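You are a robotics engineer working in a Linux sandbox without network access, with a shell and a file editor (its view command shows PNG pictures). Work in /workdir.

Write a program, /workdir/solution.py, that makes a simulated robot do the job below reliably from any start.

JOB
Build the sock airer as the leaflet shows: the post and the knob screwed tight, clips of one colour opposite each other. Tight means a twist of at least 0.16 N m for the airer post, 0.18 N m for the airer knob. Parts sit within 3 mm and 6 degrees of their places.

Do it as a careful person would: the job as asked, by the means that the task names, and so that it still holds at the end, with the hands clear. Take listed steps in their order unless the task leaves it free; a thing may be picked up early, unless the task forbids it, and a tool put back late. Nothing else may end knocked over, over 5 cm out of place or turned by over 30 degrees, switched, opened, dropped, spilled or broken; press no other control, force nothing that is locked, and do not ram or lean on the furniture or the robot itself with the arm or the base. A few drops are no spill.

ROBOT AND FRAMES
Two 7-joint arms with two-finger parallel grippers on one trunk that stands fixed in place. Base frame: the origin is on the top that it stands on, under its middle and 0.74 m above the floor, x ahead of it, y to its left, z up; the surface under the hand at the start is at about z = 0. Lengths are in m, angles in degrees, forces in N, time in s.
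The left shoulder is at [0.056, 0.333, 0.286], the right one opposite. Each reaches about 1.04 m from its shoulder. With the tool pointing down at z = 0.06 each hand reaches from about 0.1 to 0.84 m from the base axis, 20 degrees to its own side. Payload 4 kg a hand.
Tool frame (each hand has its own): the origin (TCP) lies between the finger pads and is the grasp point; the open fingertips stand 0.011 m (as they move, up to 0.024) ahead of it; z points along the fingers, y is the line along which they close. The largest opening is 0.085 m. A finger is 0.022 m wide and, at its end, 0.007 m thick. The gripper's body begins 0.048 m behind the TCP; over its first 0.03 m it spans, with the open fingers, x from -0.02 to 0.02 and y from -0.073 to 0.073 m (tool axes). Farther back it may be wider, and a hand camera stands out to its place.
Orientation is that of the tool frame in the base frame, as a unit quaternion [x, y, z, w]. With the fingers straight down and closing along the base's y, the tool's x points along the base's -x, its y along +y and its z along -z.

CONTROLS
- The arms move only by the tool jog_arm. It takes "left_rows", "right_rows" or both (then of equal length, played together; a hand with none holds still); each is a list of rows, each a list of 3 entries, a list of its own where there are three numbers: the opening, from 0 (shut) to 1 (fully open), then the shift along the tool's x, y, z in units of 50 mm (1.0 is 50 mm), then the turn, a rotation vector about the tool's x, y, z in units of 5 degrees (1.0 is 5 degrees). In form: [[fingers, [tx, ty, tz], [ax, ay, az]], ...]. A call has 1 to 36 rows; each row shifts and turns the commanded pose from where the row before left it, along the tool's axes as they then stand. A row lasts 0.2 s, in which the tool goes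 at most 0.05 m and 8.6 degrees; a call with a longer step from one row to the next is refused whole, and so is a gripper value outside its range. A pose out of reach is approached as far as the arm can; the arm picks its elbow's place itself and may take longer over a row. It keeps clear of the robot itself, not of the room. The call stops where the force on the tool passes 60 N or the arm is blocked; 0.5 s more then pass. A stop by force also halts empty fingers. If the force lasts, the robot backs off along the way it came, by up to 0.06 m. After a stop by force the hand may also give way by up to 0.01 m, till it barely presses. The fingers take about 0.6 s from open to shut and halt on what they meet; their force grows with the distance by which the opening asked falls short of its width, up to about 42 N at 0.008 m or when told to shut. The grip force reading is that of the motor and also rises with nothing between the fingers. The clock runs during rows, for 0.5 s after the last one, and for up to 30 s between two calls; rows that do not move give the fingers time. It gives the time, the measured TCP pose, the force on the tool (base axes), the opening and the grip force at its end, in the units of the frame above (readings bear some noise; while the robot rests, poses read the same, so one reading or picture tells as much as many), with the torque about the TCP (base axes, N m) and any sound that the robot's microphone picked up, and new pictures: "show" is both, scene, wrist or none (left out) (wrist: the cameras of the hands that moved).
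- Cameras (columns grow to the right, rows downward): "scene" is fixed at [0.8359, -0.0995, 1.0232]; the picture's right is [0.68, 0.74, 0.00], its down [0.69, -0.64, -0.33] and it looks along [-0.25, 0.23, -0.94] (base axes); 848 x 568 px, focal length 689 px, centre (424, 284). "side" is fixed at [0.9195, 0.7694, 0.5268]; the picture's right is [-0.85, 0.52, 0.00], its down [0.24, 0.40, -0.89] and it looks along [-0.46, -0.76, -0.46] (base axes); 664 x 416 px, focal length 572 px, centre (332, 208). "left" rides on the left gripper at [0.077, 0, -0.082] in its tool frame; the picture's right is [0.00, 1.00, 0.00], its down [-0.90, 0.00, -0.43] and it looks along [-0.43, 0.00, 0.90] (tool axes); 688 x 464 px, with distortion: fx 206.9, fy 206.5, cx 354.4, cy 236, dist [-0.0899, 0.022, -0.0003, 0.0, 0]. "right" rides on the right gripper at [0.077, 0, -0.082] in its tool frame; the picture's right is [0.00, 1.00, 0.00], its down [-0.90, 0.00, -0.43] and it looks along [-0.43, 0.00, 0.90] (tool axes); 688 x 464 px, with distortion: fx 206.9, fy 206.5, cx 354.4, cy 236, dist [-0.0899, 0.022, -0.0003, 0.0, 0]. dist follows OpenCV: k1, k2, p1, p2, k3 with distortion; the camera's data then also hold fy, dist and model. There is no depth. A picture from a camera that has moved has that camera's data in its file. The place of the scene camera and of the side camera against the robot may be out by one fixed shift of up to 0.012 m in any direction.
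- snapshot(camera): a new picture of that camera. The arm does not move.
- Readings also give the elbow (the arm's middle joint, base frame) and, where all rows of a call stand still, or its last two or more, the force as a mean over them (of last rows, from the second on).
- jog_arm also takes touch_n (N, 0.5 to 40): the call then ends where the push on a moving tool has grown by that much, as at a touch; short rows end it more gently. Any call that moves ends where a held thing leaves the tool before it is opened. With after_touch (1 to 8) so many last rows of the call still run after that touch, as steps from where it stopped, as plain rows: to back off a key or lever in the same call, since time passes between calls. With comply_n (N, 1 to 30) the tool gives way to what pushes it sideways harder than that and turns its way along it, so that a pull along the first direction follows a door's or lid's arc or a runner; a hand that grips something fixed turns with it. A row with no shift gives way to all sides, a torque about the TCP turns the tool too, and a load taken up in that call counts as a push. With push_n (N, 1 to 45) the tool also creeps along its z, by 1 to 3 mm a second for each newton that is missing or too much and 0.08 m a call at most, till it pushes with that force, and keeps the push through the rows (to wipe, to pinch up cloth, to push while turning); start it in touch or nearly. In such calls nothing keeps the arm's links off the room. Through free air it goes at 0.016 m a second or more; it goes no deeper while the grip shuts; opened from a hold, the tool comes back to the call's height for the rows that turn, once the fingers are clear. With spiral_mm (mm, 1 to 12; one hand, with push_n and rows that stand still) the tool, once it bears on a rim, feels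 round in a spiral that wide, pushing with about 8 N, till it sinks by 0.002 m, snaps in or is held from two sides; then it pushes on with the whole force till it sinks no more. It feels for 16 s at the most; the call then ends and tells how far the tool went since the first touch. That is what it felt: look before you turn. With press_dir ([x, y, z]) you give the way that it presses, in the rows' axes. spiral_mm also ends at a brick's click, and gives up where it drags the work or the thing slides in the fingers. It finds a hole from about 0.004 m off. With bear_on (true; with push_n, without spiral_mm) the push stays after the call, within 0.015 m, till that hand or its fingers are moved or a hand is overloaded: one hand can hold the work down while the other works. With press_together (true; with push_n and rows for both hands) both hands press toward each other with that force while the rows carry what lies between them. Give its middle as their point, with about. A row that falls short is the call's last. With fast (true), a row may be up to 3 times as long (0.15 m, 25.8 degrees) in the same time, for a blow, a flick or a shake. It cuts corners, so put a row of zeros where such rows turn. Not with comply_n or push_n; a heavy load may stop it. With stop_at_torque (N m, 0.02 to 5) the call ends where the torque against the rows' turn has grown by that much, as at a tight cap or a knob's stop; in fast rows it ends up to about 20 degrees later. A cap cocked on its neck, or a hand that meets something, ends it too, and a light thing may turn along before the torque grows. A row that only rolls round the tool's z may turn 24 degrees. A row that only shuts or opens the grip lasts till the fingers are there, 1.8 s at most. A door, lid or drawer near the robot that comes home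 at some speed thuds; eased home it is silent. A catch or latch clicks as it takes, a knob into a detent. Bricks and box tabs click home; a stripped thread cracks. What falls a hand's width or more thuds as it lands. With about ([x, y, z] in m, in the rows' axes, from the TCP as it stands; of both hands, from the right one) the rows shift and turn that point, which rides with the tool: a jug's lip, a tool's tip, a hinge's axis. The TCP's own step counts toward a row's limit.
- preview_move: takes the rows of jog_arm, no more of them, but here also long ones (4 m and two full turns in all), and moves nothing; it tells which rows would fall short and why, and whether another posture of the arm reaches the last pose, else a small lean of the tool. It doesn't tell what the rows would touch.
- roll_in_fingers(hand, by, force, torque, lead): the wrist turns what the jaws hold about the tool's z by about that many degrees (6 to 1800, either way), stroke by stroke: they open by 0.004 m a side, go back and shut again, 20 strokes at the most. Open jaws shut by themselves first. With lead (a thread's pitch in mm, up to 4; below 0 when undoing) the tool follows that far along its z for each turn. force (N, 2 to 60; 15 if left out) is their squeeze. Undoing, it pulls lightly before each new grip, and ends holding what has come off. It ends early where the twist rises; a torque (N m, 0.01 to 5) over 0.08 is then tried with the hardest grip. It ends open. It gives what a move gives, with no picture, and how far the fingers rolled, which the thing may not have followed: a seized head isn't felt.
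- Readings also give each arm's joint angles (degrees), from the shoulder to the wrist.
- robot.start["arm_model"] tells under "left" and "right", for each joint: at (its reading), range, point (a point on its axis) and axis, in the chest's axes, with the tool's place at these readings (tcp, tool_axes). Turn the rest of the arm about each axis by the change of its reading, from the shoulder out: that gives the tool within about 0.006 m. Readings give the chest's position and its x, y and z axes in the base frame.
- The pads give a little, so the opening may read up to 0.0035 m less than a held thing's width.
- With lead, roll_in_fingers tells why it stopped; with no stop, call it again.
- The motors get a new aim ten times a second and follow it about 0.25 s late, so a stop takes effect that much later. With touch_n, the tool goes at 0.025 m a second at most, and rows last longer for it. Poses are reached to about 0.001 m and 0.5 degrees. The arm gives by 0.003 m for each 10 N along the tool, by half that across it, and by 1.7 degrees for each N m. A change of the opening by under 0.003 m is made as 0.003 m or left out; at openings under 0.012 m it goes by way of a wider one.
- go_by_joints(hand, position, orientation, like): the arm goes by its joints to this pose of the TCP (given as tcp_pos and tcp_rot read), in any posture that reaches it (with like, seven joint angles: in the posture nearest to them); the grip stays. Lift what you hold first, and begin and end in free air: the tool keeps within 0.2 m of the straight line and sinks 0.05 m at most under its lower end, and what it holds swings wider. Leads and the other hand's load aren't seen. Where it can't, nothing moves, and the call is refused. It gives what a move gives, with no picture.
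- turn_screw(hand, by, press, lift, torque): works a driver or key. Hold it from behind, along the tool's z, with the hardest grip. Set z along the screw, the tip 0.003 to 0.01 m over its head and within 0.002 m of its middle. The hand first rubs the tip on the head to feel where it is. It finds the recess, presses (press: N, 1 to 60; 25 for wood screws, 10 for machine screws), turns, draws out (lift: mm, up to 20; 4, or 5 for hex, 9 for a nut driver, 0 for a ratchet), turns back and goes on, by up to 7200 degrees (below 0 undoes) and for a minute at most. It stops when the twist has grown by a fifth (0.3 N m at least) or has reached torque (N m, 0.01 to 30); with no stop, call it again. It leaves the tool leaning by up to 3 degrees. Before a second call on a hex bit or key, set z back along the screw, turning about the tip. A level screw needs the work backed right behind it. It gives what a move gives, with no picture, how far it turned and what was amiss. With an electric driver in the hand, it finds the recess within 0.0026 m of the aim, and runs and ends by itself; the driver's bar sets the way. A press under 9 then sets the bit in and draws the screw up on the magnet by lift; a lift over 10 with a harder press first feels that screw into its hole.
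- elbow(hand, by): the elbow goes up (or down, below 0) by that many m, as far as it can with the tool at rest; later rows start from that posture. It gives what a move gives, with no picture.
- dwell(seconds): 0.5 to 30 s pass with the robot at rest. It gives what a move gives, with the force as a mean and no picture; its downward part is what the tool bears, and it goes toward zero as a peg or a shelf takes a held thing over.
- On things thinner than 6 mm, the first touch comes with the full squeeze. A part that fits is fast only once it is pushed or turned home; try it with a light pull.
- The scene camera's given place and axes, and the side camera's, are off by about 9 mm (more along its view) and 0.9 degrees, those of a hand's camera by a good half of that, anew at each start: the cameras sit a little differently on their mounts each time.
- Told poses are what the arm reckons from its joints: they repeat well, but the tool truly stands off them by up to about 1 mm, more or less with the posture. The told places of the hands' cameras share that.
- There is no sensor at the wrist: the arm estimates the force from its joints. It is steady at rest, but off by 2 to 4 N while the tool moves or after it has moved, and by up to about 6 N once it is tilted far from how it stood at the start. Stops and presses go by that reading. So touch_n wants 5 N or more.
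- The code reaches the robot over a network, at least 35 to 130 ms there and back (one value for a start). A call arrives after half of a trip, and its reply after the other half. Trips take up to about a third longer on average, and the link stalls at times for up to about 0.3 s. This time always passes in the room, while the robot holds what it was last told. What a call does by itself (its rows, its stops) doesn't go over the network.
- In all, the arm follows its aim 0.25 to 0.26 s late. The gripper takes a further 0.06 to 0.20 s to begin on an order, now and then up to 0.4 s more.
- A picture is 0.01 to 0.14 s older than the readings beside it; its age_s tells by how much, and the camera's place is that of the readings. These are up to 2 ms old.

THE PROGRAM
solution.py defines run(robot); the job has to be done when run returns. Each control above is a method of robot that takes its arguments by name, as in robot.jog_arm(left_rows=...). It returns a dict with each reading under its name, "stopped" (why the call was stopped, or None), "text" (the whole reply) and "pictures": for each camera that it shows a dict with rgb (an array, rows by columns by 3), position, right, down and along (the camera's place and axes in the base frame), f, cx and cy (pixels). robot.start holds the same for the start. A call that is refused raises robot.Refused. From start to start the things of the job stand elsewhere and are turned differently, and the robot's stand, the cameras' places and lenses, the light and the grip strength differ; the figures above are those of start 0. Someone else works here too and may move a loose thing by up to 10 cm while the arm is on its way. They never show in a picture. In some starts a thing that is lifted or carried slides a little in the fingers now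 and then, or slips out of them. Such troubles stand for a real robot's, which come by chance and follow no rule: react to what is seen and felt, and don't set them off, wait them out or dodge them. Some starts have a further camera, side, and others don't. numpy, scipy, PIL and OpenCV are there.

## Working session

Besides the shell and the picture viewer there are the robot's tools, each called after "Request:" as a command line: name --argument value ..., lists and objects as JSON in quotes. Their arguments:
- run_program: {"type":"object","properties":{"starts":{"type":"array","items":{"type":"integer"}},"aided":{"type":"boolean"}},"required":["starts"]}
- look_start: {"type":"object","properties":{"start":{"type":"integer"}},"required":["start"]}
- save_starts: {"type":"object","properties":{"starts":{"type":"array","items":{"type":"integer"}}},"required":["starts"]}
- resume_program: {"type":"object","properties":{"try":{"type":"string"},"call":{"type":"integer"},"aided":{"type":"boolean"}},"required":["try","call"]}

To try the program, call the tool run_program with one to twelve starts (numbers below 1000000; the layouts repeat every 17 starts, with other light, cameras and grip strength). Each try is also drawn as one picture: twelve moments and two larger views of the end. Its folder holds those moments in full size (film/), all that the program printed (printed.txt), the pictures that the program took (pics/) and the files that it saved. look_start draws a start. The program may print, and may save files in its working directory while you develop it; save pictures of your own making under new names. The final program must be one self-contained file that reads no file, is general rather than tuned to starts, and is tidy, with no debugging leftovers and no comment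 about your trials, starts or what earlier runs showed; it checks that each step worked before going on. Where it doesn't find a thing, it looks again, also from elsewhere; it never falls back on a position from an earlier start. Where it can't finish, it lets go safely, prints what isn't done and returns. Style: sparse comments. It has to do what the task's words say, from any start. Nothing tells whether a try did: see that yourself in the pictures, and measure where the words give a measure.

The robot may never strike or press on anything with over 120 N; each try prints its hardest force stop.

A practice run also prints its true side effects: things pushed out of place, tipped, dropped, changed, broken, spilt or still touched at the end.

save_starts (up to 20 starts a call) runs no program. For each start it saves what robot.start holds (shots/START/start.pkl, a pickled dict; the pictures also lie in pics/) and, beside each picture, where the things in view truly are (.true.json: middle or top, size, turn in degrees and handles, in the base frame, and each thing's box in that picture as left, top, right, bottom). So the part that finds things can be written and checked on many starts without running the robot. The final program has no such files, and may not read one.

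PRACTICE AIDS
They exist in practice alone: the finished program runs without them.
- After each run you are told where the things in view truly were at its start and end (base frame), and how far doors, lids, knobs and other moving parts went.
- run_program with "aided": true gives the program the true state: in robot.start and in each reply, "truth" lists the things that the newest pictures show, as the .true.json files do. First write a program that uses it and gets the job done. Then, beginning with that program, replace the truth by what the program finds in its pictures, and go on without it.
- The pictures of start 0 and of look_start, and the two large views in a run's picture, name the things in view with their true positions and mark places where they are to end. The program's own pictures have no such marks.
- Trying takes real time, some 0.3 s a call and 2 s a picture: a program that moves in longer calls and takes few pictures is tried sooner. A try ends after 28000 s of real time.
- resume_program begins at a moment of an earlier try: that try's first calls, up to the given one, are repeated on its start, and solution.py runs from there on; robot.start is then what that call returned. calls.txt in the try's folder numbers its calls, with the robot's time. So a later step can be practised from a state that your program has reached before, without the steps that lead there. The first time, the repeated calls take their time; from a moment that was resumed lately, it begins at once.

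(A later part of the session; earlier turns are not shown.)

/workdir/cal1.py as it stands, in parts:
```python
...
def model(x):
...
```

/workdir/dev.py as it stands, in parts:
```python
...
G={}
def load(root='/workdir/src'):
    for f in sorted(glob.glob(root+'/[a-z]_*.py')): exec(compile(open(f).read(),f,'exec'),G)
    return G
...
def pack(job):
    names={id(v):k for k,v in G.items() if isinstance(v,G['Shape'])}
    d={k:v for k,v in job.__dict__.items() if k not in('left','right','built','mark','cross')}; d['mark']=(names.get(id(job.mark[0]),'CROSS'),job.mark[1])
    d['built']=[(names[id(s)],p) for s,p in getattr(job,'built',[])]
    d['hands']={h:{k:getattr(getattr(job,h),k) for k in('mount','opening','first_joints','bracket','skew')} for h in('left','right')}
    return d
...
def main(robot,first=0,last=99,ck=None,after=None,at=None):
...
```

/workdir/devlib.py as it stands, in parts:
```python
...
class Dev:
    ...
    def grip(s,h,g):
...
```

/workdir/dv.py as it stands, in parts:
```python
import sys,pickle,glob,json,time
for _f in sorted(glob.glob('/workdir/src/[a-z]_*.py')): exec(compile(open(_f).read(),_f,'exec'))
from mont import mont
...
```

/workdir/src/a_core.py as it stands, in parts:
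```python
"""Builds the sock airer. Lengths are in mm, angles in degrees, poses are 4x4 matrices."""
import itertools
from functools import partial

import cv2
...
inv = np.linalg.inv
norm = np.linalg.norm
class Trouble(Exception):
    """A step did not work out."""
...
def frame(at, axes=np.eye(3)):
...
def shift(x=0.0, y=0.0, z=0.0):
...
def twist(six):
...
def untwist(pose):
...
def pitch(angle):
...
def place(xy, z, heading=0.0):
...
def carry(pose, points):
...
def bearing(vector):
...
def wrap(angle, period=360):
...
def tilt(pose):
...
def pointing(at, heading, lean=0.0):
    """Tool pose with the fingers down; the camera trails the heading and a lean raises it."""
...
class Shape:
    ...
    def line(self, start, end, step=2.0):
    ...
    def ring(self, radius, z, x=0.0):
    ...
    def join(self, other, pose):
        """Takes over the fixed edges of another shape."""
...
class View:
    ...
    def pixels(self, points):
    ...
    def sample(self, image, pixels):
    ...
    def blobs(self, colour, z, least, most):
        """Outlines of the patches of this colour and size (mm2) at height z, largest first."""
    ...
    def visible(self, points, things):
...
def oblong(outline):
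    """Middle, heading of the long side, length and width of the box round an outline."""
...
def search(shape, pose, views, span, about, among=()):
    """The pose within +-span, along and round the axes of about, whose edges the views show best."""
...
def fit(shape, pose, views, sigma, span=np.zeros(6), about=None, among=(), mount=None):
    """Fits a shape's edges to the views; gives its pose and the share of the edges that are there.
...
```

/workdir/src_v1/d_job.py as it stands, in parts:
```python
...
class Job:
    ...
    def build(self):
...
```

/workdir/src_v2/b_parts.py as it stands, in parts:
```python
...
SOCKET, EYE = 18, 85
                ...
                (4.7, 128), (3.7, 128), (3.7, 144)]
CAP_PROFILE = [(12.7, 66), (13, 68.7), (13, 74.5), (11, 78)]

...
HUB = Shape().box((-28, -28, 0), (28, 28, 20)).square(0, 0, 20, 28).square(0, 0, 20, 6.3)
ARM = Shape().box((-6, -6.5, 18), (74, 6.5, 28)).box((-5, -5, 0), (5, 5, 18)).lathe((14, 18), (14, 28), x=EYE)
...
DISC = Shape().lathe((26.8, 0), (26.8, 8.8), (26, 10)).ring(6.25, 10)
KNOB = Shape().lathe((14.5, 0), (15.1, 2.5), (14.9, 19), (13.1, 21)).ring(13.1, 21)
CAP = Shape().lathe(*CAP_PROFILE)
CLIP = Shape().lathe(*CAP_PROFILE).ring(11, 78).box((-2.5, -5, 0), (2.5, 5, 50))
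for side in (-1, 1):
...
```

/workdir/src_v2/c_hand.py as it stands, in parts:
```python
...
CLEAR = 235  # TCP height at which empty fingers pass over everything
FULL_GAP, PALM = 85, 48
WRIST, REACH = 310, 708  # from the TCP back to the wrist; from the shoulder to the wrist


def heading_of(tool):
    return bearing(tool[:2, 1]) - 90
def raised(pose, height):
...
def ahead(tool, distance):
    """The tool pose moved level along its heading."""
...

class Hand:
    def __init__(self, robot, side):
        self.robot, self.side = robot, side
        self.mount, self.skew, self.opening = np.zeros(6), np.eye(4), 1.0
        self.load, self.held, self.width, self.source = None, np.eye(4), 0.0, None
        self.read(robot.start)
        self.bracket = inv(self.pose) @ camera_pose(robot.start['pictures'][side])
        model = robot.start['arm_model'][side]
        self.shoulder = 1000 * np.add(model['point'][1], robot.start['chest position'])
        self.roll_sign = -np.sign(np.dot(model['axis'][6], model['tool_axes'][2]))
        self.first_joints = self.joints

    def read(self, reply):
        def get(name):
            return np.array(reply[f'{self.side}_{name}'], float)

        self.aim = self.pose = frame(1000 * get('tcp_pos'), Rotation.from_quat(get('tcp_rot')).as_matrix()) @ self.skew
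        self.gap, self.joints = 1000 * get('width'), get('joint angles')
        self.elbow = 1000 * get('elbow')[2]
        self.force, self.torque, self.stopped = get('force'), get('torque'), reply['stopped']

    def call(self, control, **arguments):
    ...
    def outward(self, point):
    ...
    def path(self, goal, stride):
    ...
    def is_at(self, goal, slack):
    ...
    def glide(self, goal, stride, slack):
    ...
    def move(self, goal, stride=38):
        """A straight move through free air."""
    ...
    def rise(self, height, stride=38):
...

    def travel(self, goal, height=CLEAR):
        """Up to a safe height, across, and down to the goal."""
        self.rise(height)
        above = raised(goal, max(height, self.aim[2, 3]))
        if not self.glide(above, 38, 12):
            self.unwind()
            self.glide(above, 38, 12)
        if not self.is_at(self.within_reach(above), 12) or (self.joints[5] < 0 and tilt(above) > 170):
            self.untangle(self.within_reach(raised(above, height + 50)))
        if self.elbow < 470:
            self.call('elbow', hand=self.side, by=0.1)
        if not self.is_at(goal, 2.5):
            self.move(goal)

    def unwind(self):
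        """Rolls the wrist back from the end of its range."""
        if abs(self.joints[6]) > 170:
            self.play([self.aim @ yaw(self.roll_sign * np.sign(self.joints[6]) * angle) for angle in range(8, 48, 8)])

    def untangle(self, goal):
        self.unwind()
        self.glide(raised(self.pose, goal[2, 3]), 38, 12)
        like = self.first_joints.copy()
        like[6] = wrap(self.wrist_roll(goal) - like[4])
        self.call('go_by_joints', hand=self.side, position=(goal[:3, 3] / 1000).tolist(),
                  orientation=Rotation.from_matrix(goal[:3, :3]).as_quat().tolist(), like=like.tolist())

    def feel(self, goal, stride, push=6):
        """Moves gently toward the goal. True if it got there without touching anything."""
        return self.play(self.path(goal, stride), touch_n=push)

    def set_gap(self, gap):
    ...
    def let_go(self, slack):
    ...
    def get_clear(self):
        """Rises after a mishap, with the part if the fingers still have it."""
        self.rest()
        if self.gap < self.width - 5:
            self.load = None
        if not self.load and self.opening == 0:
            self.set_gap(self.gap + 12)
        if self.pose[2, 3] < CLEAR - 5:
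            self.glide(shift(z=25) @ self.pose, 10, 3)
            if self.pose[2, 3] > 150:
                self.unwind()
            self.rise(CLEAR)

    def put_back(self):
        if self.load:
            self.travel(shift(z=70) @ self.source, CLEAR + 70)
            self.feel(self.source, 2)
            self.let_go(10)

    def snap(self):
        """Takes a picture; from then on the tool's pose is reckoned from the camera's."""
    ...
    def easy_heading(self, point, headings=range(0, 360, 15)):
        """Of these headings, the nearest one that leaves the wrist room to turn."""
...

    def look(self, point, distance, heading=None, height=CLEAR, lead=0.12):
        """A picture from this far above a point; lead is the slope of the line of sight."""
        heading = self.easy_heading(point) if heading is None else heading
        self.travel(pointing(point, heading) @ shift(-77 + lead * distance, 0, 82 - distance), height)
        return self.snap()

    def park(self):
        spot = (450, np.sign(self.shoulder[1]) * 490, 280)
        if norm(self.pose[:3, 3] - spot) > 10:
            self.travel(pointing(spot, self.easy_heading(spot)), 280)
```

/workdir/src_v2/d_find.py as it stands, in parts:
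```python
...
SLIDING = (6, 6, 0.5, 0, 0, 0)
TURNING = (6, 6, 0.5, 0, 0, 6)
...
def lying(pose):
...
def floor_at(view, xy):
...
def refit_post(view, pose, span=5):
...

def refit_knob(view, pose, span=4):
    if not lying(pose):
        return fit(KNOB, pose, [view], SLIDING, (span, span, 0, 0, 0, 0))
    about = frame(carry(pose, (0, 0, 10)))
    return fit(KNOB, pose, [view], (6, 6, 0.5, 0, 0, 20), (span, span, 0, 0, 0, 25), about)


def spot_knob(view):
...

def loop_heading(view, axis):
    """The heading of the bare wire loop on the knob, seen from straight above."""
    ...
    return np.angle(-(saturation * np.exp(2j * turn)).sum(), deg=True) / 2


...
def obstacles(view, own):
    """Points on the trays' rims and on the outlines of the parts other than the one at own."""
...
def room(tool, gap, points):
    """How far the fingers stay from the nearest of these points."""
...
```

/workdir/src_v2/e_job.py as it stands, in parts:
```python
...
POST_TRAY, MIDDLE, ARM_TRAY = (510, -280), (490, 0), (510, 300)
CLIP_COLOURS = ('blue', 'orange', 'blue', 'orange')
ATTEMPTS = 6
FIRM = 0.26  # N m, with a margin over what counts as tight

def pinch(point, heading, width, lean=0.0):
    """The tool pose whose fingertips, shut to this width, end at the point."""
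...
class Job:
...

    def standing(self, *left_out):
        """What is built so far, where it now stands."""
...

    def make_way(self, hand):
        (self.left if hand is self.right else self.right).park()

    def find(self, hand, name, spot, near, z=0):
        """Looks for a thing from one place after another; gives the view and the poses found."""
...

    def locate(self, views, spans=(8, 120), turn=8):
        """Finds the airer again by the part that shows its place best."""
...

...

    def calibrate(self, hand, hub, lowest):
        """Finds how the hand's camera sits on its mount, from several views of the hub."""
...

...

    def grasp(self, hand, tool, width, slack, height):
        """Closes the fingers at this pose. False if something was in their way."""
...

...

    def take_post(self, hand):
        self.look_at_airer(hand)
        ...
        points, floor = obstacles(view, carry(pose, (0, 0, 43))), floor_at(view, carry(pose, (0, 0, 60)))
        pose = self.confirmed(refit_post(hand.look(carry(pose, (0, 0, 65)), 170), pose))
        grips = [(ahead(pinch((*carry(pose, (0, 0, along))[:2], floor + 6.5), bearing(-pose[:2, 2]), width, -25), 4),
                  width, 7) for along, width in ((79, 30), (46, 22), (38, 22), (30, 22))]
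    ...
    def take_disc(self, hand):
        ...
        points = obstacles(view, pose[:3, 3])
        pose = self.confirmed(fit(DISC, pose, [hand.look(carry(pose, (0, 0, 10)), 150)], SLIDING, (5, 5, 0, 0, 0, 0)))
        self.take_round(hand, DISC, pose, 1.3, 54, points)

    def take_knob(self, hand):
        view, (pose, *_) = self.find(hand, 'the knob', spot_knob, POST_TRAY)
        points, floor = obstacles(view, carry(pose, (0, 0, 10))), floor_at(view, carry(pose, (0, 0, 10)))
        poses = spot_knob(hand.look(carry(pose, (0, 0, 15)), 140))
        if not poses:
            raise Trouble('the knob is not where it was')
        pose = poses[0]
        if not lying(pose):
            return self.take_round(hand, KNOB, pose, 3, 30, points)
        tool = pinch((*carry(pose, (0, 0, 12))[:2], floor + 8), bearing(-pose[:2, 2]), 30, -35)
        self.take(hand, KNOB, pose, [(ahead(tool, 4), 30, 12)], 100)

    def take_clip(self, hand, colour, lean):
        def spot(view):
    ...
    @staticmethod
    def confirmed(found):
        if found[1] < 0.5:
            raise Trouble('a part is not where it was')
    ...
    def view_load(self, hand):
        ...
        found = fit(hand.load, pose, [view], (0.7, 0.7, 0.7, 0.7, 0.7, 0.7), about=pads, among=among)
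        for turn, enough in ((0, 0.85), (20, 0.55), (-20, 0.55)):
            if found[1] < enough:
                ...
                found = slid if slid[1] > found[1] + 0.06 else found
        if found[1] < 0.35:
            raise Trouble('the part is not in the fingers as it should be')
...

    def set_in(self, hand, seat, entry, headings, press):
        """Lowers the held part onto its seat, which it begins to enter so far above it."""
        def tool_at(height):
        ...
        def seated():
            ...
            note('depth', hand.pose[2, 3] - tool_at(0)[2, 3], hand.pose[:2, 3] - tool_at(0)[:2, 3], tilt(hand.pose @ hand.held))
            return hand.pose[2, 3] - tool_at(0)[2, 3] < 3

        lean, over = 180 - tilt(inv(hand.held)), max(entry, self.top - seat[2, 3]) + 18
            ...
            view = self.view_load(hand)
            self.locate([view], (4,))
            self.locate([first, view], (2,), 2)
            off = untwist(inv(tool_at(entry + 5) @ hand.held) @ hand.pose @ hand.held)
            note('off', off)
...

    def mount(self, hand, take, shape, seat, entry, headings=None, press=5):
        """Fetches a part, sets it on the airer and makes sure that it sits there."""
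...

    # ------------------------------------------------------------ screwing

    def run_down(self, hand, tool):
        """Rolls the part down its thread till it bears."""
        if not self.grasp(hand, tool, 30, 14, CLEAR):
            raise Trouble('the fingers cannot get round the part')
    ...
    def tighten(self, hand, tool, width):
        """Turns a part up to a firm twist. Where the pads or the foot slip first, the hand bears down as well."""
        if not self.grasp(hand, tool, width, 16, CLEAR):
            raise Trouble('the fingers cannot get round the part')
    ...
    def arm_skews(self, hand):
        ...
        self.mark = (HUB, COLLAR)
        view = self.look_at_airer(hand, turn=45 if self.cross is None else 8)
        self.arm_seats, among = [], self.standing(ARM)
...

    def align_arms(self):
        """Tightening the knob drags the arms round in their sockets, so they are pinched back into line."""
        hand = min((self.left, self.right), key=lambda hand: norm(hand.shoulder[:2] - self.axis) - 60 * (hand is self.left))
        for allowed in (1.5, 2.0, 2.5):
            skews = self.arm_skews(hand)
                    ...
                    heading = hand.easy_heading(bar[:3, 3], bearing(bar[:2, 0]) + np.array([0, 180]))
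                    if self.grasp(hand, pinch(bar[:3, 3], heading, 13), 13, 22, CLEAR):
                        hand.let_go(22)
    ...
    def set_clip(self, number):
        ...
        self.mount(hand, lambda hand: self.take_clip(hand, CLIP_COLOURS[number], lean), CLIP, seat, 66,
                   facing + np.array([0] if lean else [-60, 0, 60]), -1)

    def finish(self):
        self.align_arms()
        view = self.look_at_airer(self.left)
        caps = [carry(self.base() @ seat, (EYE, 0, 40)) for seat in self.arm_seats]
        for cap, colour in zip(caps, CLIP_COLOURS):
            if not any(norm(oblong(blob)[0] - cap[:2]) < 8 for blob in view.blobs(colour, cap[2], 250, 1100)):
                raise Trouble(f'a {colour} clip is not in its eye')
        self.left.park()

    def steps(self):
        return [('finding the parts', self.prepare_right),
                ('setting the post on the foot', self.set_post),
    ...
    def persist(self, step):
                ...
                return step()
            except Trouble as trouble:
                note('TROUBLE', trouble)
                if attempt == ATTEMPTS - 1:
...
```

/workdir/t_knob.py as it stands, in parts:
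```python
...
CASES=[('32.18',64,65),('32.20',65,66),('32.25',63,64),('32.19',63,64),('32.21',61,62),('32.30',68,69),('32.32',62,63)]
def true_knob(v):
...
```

View /workdir/view/a.png

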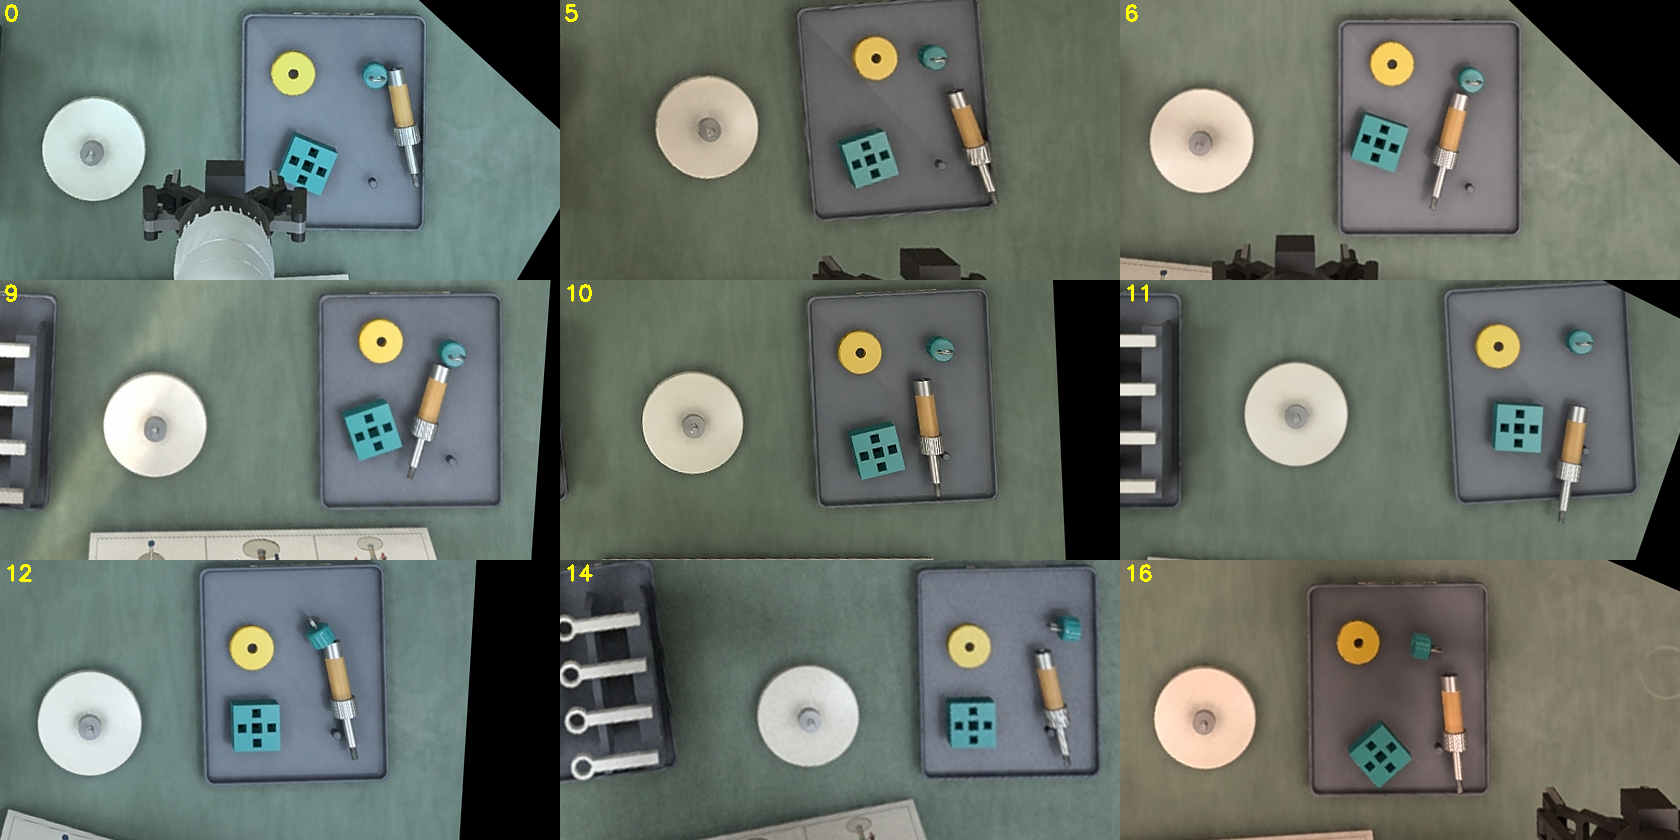

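```bash
cd /workdir; python3 - <<'EOF'
def sub(f,old,new,count=1):
    s=open(f).read(); assert s.count(old)>=1,(f,old); open(f,'w').write(s.replace(old,new,count))
def between(f,a,b,new):
    s=open(f).read(); i=s.index(a); j=s.index(b,i); open(f,'w').write(s[:i]+new+s[j:])
# ---- parts
f='src/b_parts.py'
sub(f,"CAP_PROFILE = [(12.7, 66), (13, 68.7), (13, 74.5), (11, 78)]","CAP_PROFILE = [(12.9, 66), (13, 75.5), (11, 78)]")
sub(f,".ring(11, 78).box",".ring(11.3, 78.5).box")
# ---- hand
f='src/c_hand.py'
sub(f,"WRIST, REACH = 310, 708  # from the TCP back to the wrist; from the shoulder to the wrist\n",
"""WRIST, REACH = 310, 708  # from the TCP back to the wrist; from the shoulder to the wrist
HOME = np.array([0, 15, 0, 85, 0, 80, 0])  # joint angles with room to all sides
BULK = [(77, 0, -82), (0, 50, -60), (0, -50, -60), (50, 25, -160), (50, -25, -160)]  # the hand ends 25 beyond these
""")
sub(f,"class Hand:",'''def viewpoint(point, distance, heading, lead=0.12):
    """The tool pose whose camera is this far above a point; lead is the slope of the line of sight."""
    return pointing(point, heading) @ shift(-77 + lead * distance, 0, 82 - distance)


class Hand:''')
between(f,"        model = robot.start['arm_model']","    def read(self",'''        self.model, self.chest = robot.start['arm_model'][side], 1000 * np.array(robot.start['chest position'])
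        self.shoulder = self.chest + 1000 * np.array(self.model['point'][1])
        self.roll_sign = -np.sign(np.dot(self.model['axis'][6], self.model['tool_axes'][2]))

''')
between(f,"    def travel(self","    def feel(self",'''    def travel(self, goal, height=CLEAR):
        """Up to a safe height, across, and down to the goal."""
        self.rise(height)
        above = raised(goal, max(height, self.aim[2, 3]))
        twisted = (self.joints[5] < 0 or abs(self.joints[4]) > 100) and norm(above[:2, 3] - self.aim[:2, 3]) > 120
        if twisted or not self.glide(above, 38, 12) or (self.joints[5] < 0 and tilt(above) > 170):
            self.go_home()
            self.move(raised(goal, max(height, CLEAR) + 40))
        if self.elbow < 470:
            self.call('elbow', hand=self.side, by=0.1)
        if not self.is_at(goal, 2.5):
            self.move(goal)

    def pose_at(self, joints):
        pose = frame(self.chest)
        for point, axis, turn in zip(self.model['point'], self.model['axis'], joints - self.model['at']):
            pivot = frame(1000 * np.array(point))
            pose = pose @ pivot @ twist([0, 0, 0, *turn * np.array(axis)]) @ inv(pivot)
        return pose @ frame(1000 * np.array(self.model['tcp']), np.transpose(self.model['tool_axes']))

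    def go_home(self):
        """Straightens a twisted arm, in short hops by its joints."""
        self.glide(raised(self.pose, CLEAR + 40), 38, 12)
        start, hops = self.joints, int(np.abs(HOME - self.joints).max() // 45) + 1
        for like in np.linspace(start, HOME, hops + 1)[1:]:
            goal = raised(self.pose_at(like), CLEAR + 70)
            with suppress(Trouble):
                self.call('go_by_joints', hand=self.side, position=(goal[:3, 3] / 1000).tolist(),
                          orientation=Rotation.from_matrix(goal[:3, :3]).as_quat().tolist(), like=like.tolist())

''')
between(f,"        if self.pose[2, 3] < CLEAR - 5:","    def put_back",'''        if self.pose[2, 3] < CLEAR - 5:
            self.glide(shift(z=25) @ self.pose, 10, 3)
            if not self.glide(raised(self.pose, CLEAR), 38, 12):
                self.go_home()

''')
between(f,"    def look(self","    def park",'''    def look(self, point, distance, heading=None, lead=0.12):
        self.travel(viewpoint(point, distance, self.easy_heading(point) if heading is None else heading, lead))
        return self.snap()

''')
sub('src/a_core.py',"import itertools\n","import itertools\nfrom contextlib import suppress\n")
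# ---- find
f='src/d_find.py'
between(f,"def refit_knob","def loop_heading",'''def spot_knob(view, among):
    """From above the knob is round if it stands; if it lies, it is oblong with the shiny loop beside it."""
    found = []
    beside = np.dstack(np.meshgrid(np.arange(15, 27), np.arange(-7, 8), [0]))
    for blob in view.blobs('teal', 22, 450, 1200):
        middle, heading, length, width = oblong(blob)
        if width < 19 or length > 48 or not view.visible(np.array([(*middle, 22)]), among)[0]:
            continue
        floor = floor_at(view, middle)
        if width > 27:
            found.append(place(middle, floor))
        else:
            sides = [place(middle, floor + 15, heading + turn) for turn in (90, -90)]
            side = max(sides, key=lambda side: view.sample(view.rgb, view.pixels(carry(side, beside))).mean(2).std())
            found.append(side @ pitch(90) @ shift(z=-10.5))
    return found


def refit_knob(view, pose):
    if not lying(pose):
        return fit(KNOB, pose, [view], SLIDING, (3, 3, 0, 0, 0, 0))
    return fit(KNOB, pose, [view], TURNING, (2, 2, 0, 0, 0, 6), frame(carry(pose, (0, 0, 10))))


''')
# ---- job
f='src/e_job.py'
sub(f,"FIRM = 0.26","SLANT = 15  # a lying part is taken at this lean, so that the hand stays above level when the part stands\nFIRM = 0.26")
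between(f,"    def standing(self","    def make_way",'''    def standing(self, *left_out, base=None):
        """What is built so far, where it now stands."""
        base = self.base() if base is None else base
        return [(shape, base @ seat) for shape, seat in self.built if shape not in left_out]

    def crowding(self, tool):
        """How much too near the airer the hand would be, going down at this pose."""
        radius = SOCKET + EYE + 14 if any(shape is ARM for shape, _ in self.built) else 40
        return max(0, radius + 45 - norm(carry(tool, BULK)[:, :2] - self.axis, axis=1).min())

''')
between(f,"    def locate(self","    def calibrate",'''    def close_look(self, hand, point, distance, headings=range(0, 360, 15)):
        crowding = {heading: self.crowding(viewpoint(point, distance, heading)) for heading in headings}
        free = [heading for heading in headings if crowding[heading] == min(crowding.values())]
        return hand.look(point, distance, hand.easy_heading(point, free))

    def locate(self, views, stages=4):
        """Finds the airer again by the part that shows its place best, searching ever more widely."""
        shape, z = self.mark
        left_out, turns = (ARM, DISC) if shape is self.cross else (shape,), shape in (HUB, self.cross)
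        found, least = None, 0.5
        for far, span, turn in ((0, 0, 0), (0, 8, 10), (0, 8, 45), (120, 5, 10))[:stages]:
            guess = self.base() @ shift(z=z)
            guess = search(shape, guess, views, np.array([far, far, 0, 0, 0, 0]), guess)
            pose, support = fit(shape, guess, views, (span + 4, span + 4, 0.7, 0, 0, turns * (turn + 6)),
                                (span, span, 0, 0, 0, turns * turn), among=self.standing(*left_out, base=guess @ shift(z=-z)))
            if support > least:
                found, least = pose, support + 0.04
            if least > 0.8:
                break
        if found is None:
            raise Trouble('the airer is not where it was')
        self.axis, self.heading = found[:2, 3], bearing(found[:2, 0])

    def look_at_airer(self, hand, heading=None, distance=325):
        self.make_way(hand)
        view = hand.look((*self.axis, 0), distance, heading, lead=(distance - 325) / 700)
        self.locate([view])
        return view

    def sits(self, view, shape, seat, slack):
        wanted = self.base() @ seat
        pose, support = fit(shape, wanted, [view], (1, 1, 3, 1.5, 1.5, 5), (2, 2, 0, 0, 0, 4), among=self.standing(shape))
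        return support > (0.35 if shape is KNOB else 0.45) and abs(pose[2, 3] - wanted[2, 3]) < slack and tilt(pose) < 6

''')
between(f,"    def grasp(self","    def take_post",'''    def grasp(self, hand, tool, width, slack, height=CLEAR, part=None):
        """Closes the fingers at this pose. False if something was in their way."""
        hand.set_gap(width + slack)
        hand.travel(shift(z=28) @ tool, height)
        if part and fit(*part, [hand.snap()], (1, 1, 1, 0, 0, 0), (1.5, 1.5, 0, 0, 0, 0))[1] < 0.33:
            raise Trouble('a part is not where it was')
        if not hand.feel(tool, 3, 7) and hand.pose[2, 3] > tool[2, 3] + 2:
            hand.rise(height)
            return False
        hand.set_gap(0)
        if not width - 4.5 < hand.gap < width + 2:
            raise Trouble('the fingers did not close on the part')
        return True

    def take(self, hand, shape, pose, grips, height, points=None):
        """Takes a part by the first of the grips (tool, width, slack) that has room."""
        if points is not None:
            grips = sorted(grips, key=lambda grip: self.crowding(grip[0]) - min(1.5, room(grip[0], grip[1] + grip[2], points)))
        for tool, width, slack in grips[:3]:
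            hand_height = CLEAR if shape is not ARM and self.crowding(pointing(pose[:3, 3], bearing(pose[:2, 3] - self.axis))) else height
            if self.grasp(hand, tool, width, slack, hand_height, (shape, pose)):
                hand.load, hand.held, hand.width, hand.source = shape, inv(hand.pose) @ pose, hand.gap, hand.pose
                return hand.move(shift(z=25) @ hand.aim, 8)
        raise Trouble('the fingers find no room beside the part')

    def take_round(self, hand, shape, pose, depth, width, points):
        headings = hand.outward(pose[:3, 3]) + np.arange(60, 301, 30)
        headings = sorted(headings, key=lambda heading: abs(wrap(heading - heading_of(hand.pose))))
        grips = [(pinch(carry(pose, (0, 0, depth)), heading, width), width, 10) for heading in headings]
        self.take(hand, shape, pose, grips, 80, points)

''')
sub(f,"bearing(-pose[:2, 2]), width, -25), 4),","bearing(-pose[:2, 2]), width, -SLANT), 3),")
sub(f,"floor + 6.5), bearing(-pose","floor + 5), bearing(-pose")
sub(f,"refit_post(hand.look(carry(pose, (0, 0, 65)), 170), pose)","refit_post(self.close_look(hand, carry(pose, (0, 0, 65)), 170), pose)")
sub(f,"[hand.look(carry(pose, (0, 0, 10)), 150)], SLIDING, (5, 5, 0, 0, 0, 0)))","[view], SLIDING, (5, 5, 0, 0, 0, 0)))")
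sub(f,"        pose = self.confirmed(fit(DISC","        view = self.close_look(hand, carry(pose, (0, 0, 10)), 150)\n        pose = self.confirmed(fit(DISC")
between(f,"    def take_knob","    def take_clip",'''    def take_knob(self, hand):
        view, (pose, *_) = self.find(hand, 'the knob', lambda view: spot_knob(view, self.standing()), POST_TRAY)
        middle = carry(pose, (0, 0, 10))
        points, floor = obstacles(view, middle), floor_at(view, middle)
        view = self.close_look(hand, middle, 145)
        poses = spot_knob(view, self.standing())
        pose = self.confirmed(refit_knob(view, poses[0]) if poses else (None, 0), 0.42)
        if not lying(pose):
            return self.take_round(hand, KNOB, pose, 3, 30, points)
        tool = pinch((*carry(pose, (0, 0, 12))[:2], floor + 6.5), bearing(-pose[:2, 2]), 30, -SLANT)
        self.take(hand, KNOB, pose, [(ahead(tool, 1), 30, 12)], 100)

''')
sub(f,"    def confirmed(found):\n        if found[1] < 0.5:","    def confirmed(found, least=0.5):\n        if found[1] < least:")
between(f,"        for turn, enough in ((0, 0.85)","        if found[1] < 0.35",'''        for turn, play, enough in ((0, 0, 0.85), (0, 10, 0.85), (20, 10, 0.55), (-20, 10, 0.55)):
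            if found[1] < enough:
                guess = pads @ pitch(turn) @ inv(pads) @ pose
                slid = fit(hand.load, guess, [view], (5, 0.7, 5, 0.7, 5, 0.7), (10, 0, 12, 0, play, 0), pads, among)
                found = slid if slid[1] > found[1] + 0.06 else found
''')
sub(f,"def set_in(self, hand, seat, entry, headings, press):","def set_in(self, hand, seat, entry, headings, press, slack):")
sub(f,"            return hand.pose[2, 3] - tool_at(0)[2, 3] < 3\n","            return hand.pose[2, 3] - tool_at(0)[2, 3] < slack - 1\n")
sub(f,"""            self.locate([view], (4,))
            self.locate([first, view], (2,), 2)
""","""            self.locate([view], 2)
            hub_heading = self.heading  # the hub turns freely, so only the last view tells its heading
            with suppress(Trouble):
                self.locate([first, view], 1)
            self.heading = hub_heading
""")
between(f,"    def mount(self","    # ------------------------------------------------------------ screwing",'''    def mount(self, hand, take, shape, seat, entry, headings=None, press=5, slack=4):
        """Fetches a part, sets it on the airer and makes sure that it sits there."""
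        if hand.load or hand.source is None or not self.sits(self.look_at_airer(hand), shape, seat, slack):
            if not hand.load:
                take(hand)
            self.set_in(hand, seat, entry, headings, press, slack)
            seat = place(seat[:2, 3], seat[2, 3], bearing((hand.pose @ hand.held)[:2, 0]) - self.heading)
            hand.let_go(8 if shape is ARM else 14)
            hand.move(shift(z=35) @ hand.aim)
            view = hand.snap()
            if shape in (ARM, CLIP):
                self.locate([view], 3)
            if not self.sits(view, shape, seat, slack):
                raise Trouble('the part does not sit in its place')
        hand.source = None
        self.built.append((shape, seat))

''')
sub(f,"self.grasp(hand, tool, 30, 14, CLEAR)","self.grasp(hand, tool, 30, 14)")
sub(f,"self.grasp(hand, tool, width, 16, CLEAR)","self.grasp(hand, tool, width, 16)")
sub(f,"13, 22, CLEAR)","13, 22)")
sub(f,"view = self.look_at_airer(hand, turn=45 if self.cross is None else 8)","view = self.look_at_airer(hand)")
sub(f,"[-60, 0, 60]), -1)","[-60, 0, 60]), press=-1, slack=8)")
between(f,"    def align_arms","        for allowed in",'''    def nearer_hand(self):
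        return min((self.left, self.right), key=lambda hand: norm(hand.shoulder[:2] - self.axis) - 60 * (hand is self.left))

    def align_arms(self):
        """Tightening the knob drags the arms round in their sockets, so they are pinched back into line."""
        hand = self.nearer_hand()
''')
between(f,"    def finish(self","    def steps",'''    def finish(self):
        self.align_arms()
        hand = self.nearer_hand()
        view = self.look_at_airer(hand, distance=380)
        caps = [carry(self.base() @ seat, (EYE, 0, 40)) for seat in self.arm_seats]
        for cap, colour in zip(caps, CLIP_COLOURS):
            if not any(norm(oblong(blob)[0] - cap[:2]) < 8 for blob in view.blobs(colour, cap[2], 250, 1100)):
                raise Trouble(f'one of the {colour} clips is not in its eye')
        hand.park()

''')
sub('dev.py',"'mount','opening','first_joints','bracket','skew'","'mount','opening','bracket','skew'")
EOF
cat > t_knob4.py <<'EOF'
from t_knob import *
for run,a,b in CASES:
    for n in (a,b):
        v=view(run,n); t=true_knob(v)
        for p in spot_knob(v,[]):
            q,s=refit_knob(v,p)
            print(run,n,t['centre'],t['tilt'],t['yaw'],carry(q,(0,0,19.5)),'tilt %.0f hd %.0f s %.2f'%(tilt(q),bearing(q[:2,2]),s))
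for n in (63,65,67): print(n,[p[:3,3] for p in spot_knob(view('32.30',n),[])],[p[:3,3] for p in spot_knob(view('32.30',n),[(HUB,place((528,-95),118,0))])])
EOF
python3 t_knob4.py
```

```text
32.18 64 [0.593, -0.373, 0.019] 90 -122.0 [ 600.49 -379.65   23.48] tilt 0 hd 0 s 0.37
32.18 65 [0.593, -0.373, 0.019] 90 -122.0 [ 593.46 -372.37   18.74] tilt 90 hd 148 s 0.77
32.20 65 [0.61, -0.348, 0.019] 90 -32.0 [ 611.03 -348.36   18.94] tilt 90 hd -126 s 0.70
32.20 66 [0.61, -0.348, 0.019] 90 -32.0 [ 612.01 -347.53   18.98] tilt 90 hd -124 s 0.72
32.25 63 [0.607, -0.303, 0.019] 90 126.0 [ 606.85 -303.55   18.98] tilt 90 hd 37 s 0.51
32.25 64 [0.607, -0.303, 0.019] 90 126.0 [ 607.39 -303.43   18.78] tilt 90 hd 36 s 0.90
32.19 63 [0.534, -0.325, 0.023] 0 90.0 [ 533.16 -325.69   23.47] tilt 0 hd 0 s 0.58
32.19 64 [0.534, -0.325, 0.023] 0 90.0 [ 533.1  -325.51   23.46] tilt 0 hd 0 s 0.74
32.21 61 [0.602, -0.285, 0.023] 0 94.0 [ 600.51 -283.17   23.51] tilt 0 hd 0 s 0.53
32.21 62 [0.602, -0.285, 0.023] 0 94.0 [ 602.6  -283.95   23.47] tilt 0 hd 0 s 0.79
32.30 68 [0.601, -0.428, 0.023] 0 98.0 [ 600.32 -428.15   23.44] tilt 0 hd 0 s 0.60
32.30 69 [0.601, -0.428, 0.023] 0 98.0 [ 600.14 -428.37   23.49] tilt 0 hd 0 s 0.56
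32.32 62 [0.535, -0.221, 0.023] 0 88.0 [ 534.66 -222.34   23.5 ] tilt 0 hd 0 s 0.69
32.32 63 [0.535, -0.221, 0.023] 0 88.0 [ 534.13 -221.     23.48] tilt 0 hd 0 s 0.77
63 [array([ 600.75, -424.75,    4.  ])] [array([ 600.75, -424.75,    4.  ])]
65 [array([ 600.75, -424.75,    4.  ])] [array([ 600.75, -424.75,    4.  ])]
67 [array([ 600.75, -424.75,    4.  ])] [array([ 600.75, -424.75,    4.  ])]
```

```bash
cd /workdir; cat > ed.py <<'EOF'
def sub(f,old,new,count=1):
    s=open(f).read(); assert s.count(old)>=1,(f,old); open(f,'w').write(s.replace(old,new,count))
def between(f,a,b,new):
    s=open(f).read(); i=s.index(a); j=s.index(b,i); open(f,'w').write(s[:i]+new+s[j:])
A,B,C,D,E=['src/'+n+'.py' for n in('a_core','b_parts','c_hand','d_find','e_job')]
EOF
python3 - <<'EOF'
from ed import *
between(E,"            hand_height = CLEAR","                hand.load, hand.held",'''            brushes = max(map(self.crowding, hand.path(tool, 38))) > self.crowding(tool) + 5
            if self.grasp(hand, tool, width, slack, CLEAR if brushes else height, (shape, pose)):
''')
EOF
cat > build.py <<'EOF'
# joins src/*.py into one self-contained file
import glob,re,sys
s=''.join(open(f).read() for f in sorted(glob.glob('/workdir/src/[a-z]_*.py')))
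s=re.sub(r'(?m)^ *note\(.*\)\n','',s)
s=s.replace("except Trouble as trouble:\n                if attempt","except Trouble:\n                if attempt")
open(sys.argv[1] if len(sys.argv)>1 else '/workdir/solution.py','w').write(s)
EOF
cat > stub.sh <<'EOF'
#!/bin/bash
# freezes src for a dev run and writes the stub
d=/workdir/frozen/$(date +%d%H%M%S); mkdir -p $d; cp /workdir/src/*.py $d
cat > /workdir/solution.py <<E2
import sys
sys.path.insert(0,"/workdir")
import dev
dev.ROOT="$d"
def run(robot): dev.main(robot${1:+, $1})
E2
EOF
chmod +x stub.sh; sed -i "s#^def load(root='/workdir/src'):#ROOT='/workdir/src'\ndef load():#; s#glob.glob(root+#glob.glob(ROOT+#" dev.py
python3 build.py /tmp/s.py && python3 -m pyflakes /tmp/s.py 2>&1 | head; python3 - <<'EOF'
from dv import *
import types
for k in (0,11):
    s=pickle.load(open(f'shots/{k}/start.pkl','rb')); r=types.SimpleNamespace(start=s)
    for side in('left','right'):
        h=Hand(r,side); print(untwist(inv(h.pose)@h.pose_at(h.joints)),h.pose_at(HOME)[:3,3],tilt(h.pose_at(HOME)),heading_of(h.pose_at(HOME)))
for q in ([-2,3,0,132,-168,-20,-20],[-38,104,-138,100,-102,-90,135],[10,40,30,100,-100,90,150]):
    q=np.array(q,float)
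    for like in np.linspace(q,HOME,int(np.abs(HOME-q).max()//45)+2): p=h.pose_at(like); print(like,p[:3,3],round(tilt(p)))
    print()
EOF
```

```text
python3.13: No module named pyflakes
[ 0.21  0.32 -0.13 -0.05  0.03  0.  ] [478.32 328.74 328.04] 180.0 -180.0074426688904
[-0.38  0.29 -0.53 -0.01 -0.15 -0.06] [ 478.42 -328.72  328.24] 180.0 -180.01008031179742
[ 0.43 -0.13  0.32 -0.05  0.06  0.06] [478.64 328.42 328.  ] 180.0 -180.0079003149653
[ 0.3  -0.36  0.23  0.    0.05  0.09] [ 478.58 -328.97  328.12] 180.0 -180.00329485422964
[  -2.    3.    0.  132. -168.  -20.  -20.] [ 435.81 -364.56  204.8 ] 154
[  -1.5     6.      0.    120.25 -126.      5.    -15.  ] [ 616.04 -322.1   348.93] 123
[ -1.    9.    0.  108.5 -84.   30.  -10. ] [ 637.71 -185.39  418.28] 117
[ -0.5   12.     0.    96.75 -42.    55.    -5.  ] [ 554.3  -163.72  360.98] 140
[ 0. 15.  0. 85.  0. 80.  0.] [ 478.58 -328.97  328.12] 180

[ -38.  104. -138.  100. -102.  -90.  135.] [ 545.64 -197.42  239.17] 128
[ -28.5    81.75 -103.5    96.25  -76.5   -47.5   101.25] [694.85 -50.55 265.86] 121
[-19.   59.5 -69.   92.5 -51.   -5.   67.5] [690.13  52.3  295.46] 111
[ -9.5   37.25 -34.5   88.75 -25.5   37.5   33.75] [603.49 -30.82 246.38] 137
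[ 0. 15.  0. 85.  0. 80.  0.] [ 478.58 -328.97  328.12] 180

[  10.   40.   30.  100. -100.   90.  150.] [ 635.66 -123.35  327.49] 102
[  7.5   33.75  22.5   96.25 -75.    87.5  112.5 ] [ 548.22 -109.93  311.01] 116
[  5.   27.5  15.   92.5 -50.   85.   75. ] [ 484.05 -149.67  292.33] 134
[  2.5   21.25   7.5   88.75 -25.    82.5   37.5 ] [ 461.4  -229.97  289.72] 155
[ 0. 15.  0. 85.  0. 80.  0.] [ 478.58 -328.97  328.12] 180
```

```bash
cd /workdir; ./stub.sh; cat solution.py
```

```text
import sys
sys.path.insert(0,"/workdir")
import dev
dev.ROOT="/workdir/frozen/29015424"
def run(robot): dev.main(robot)
```

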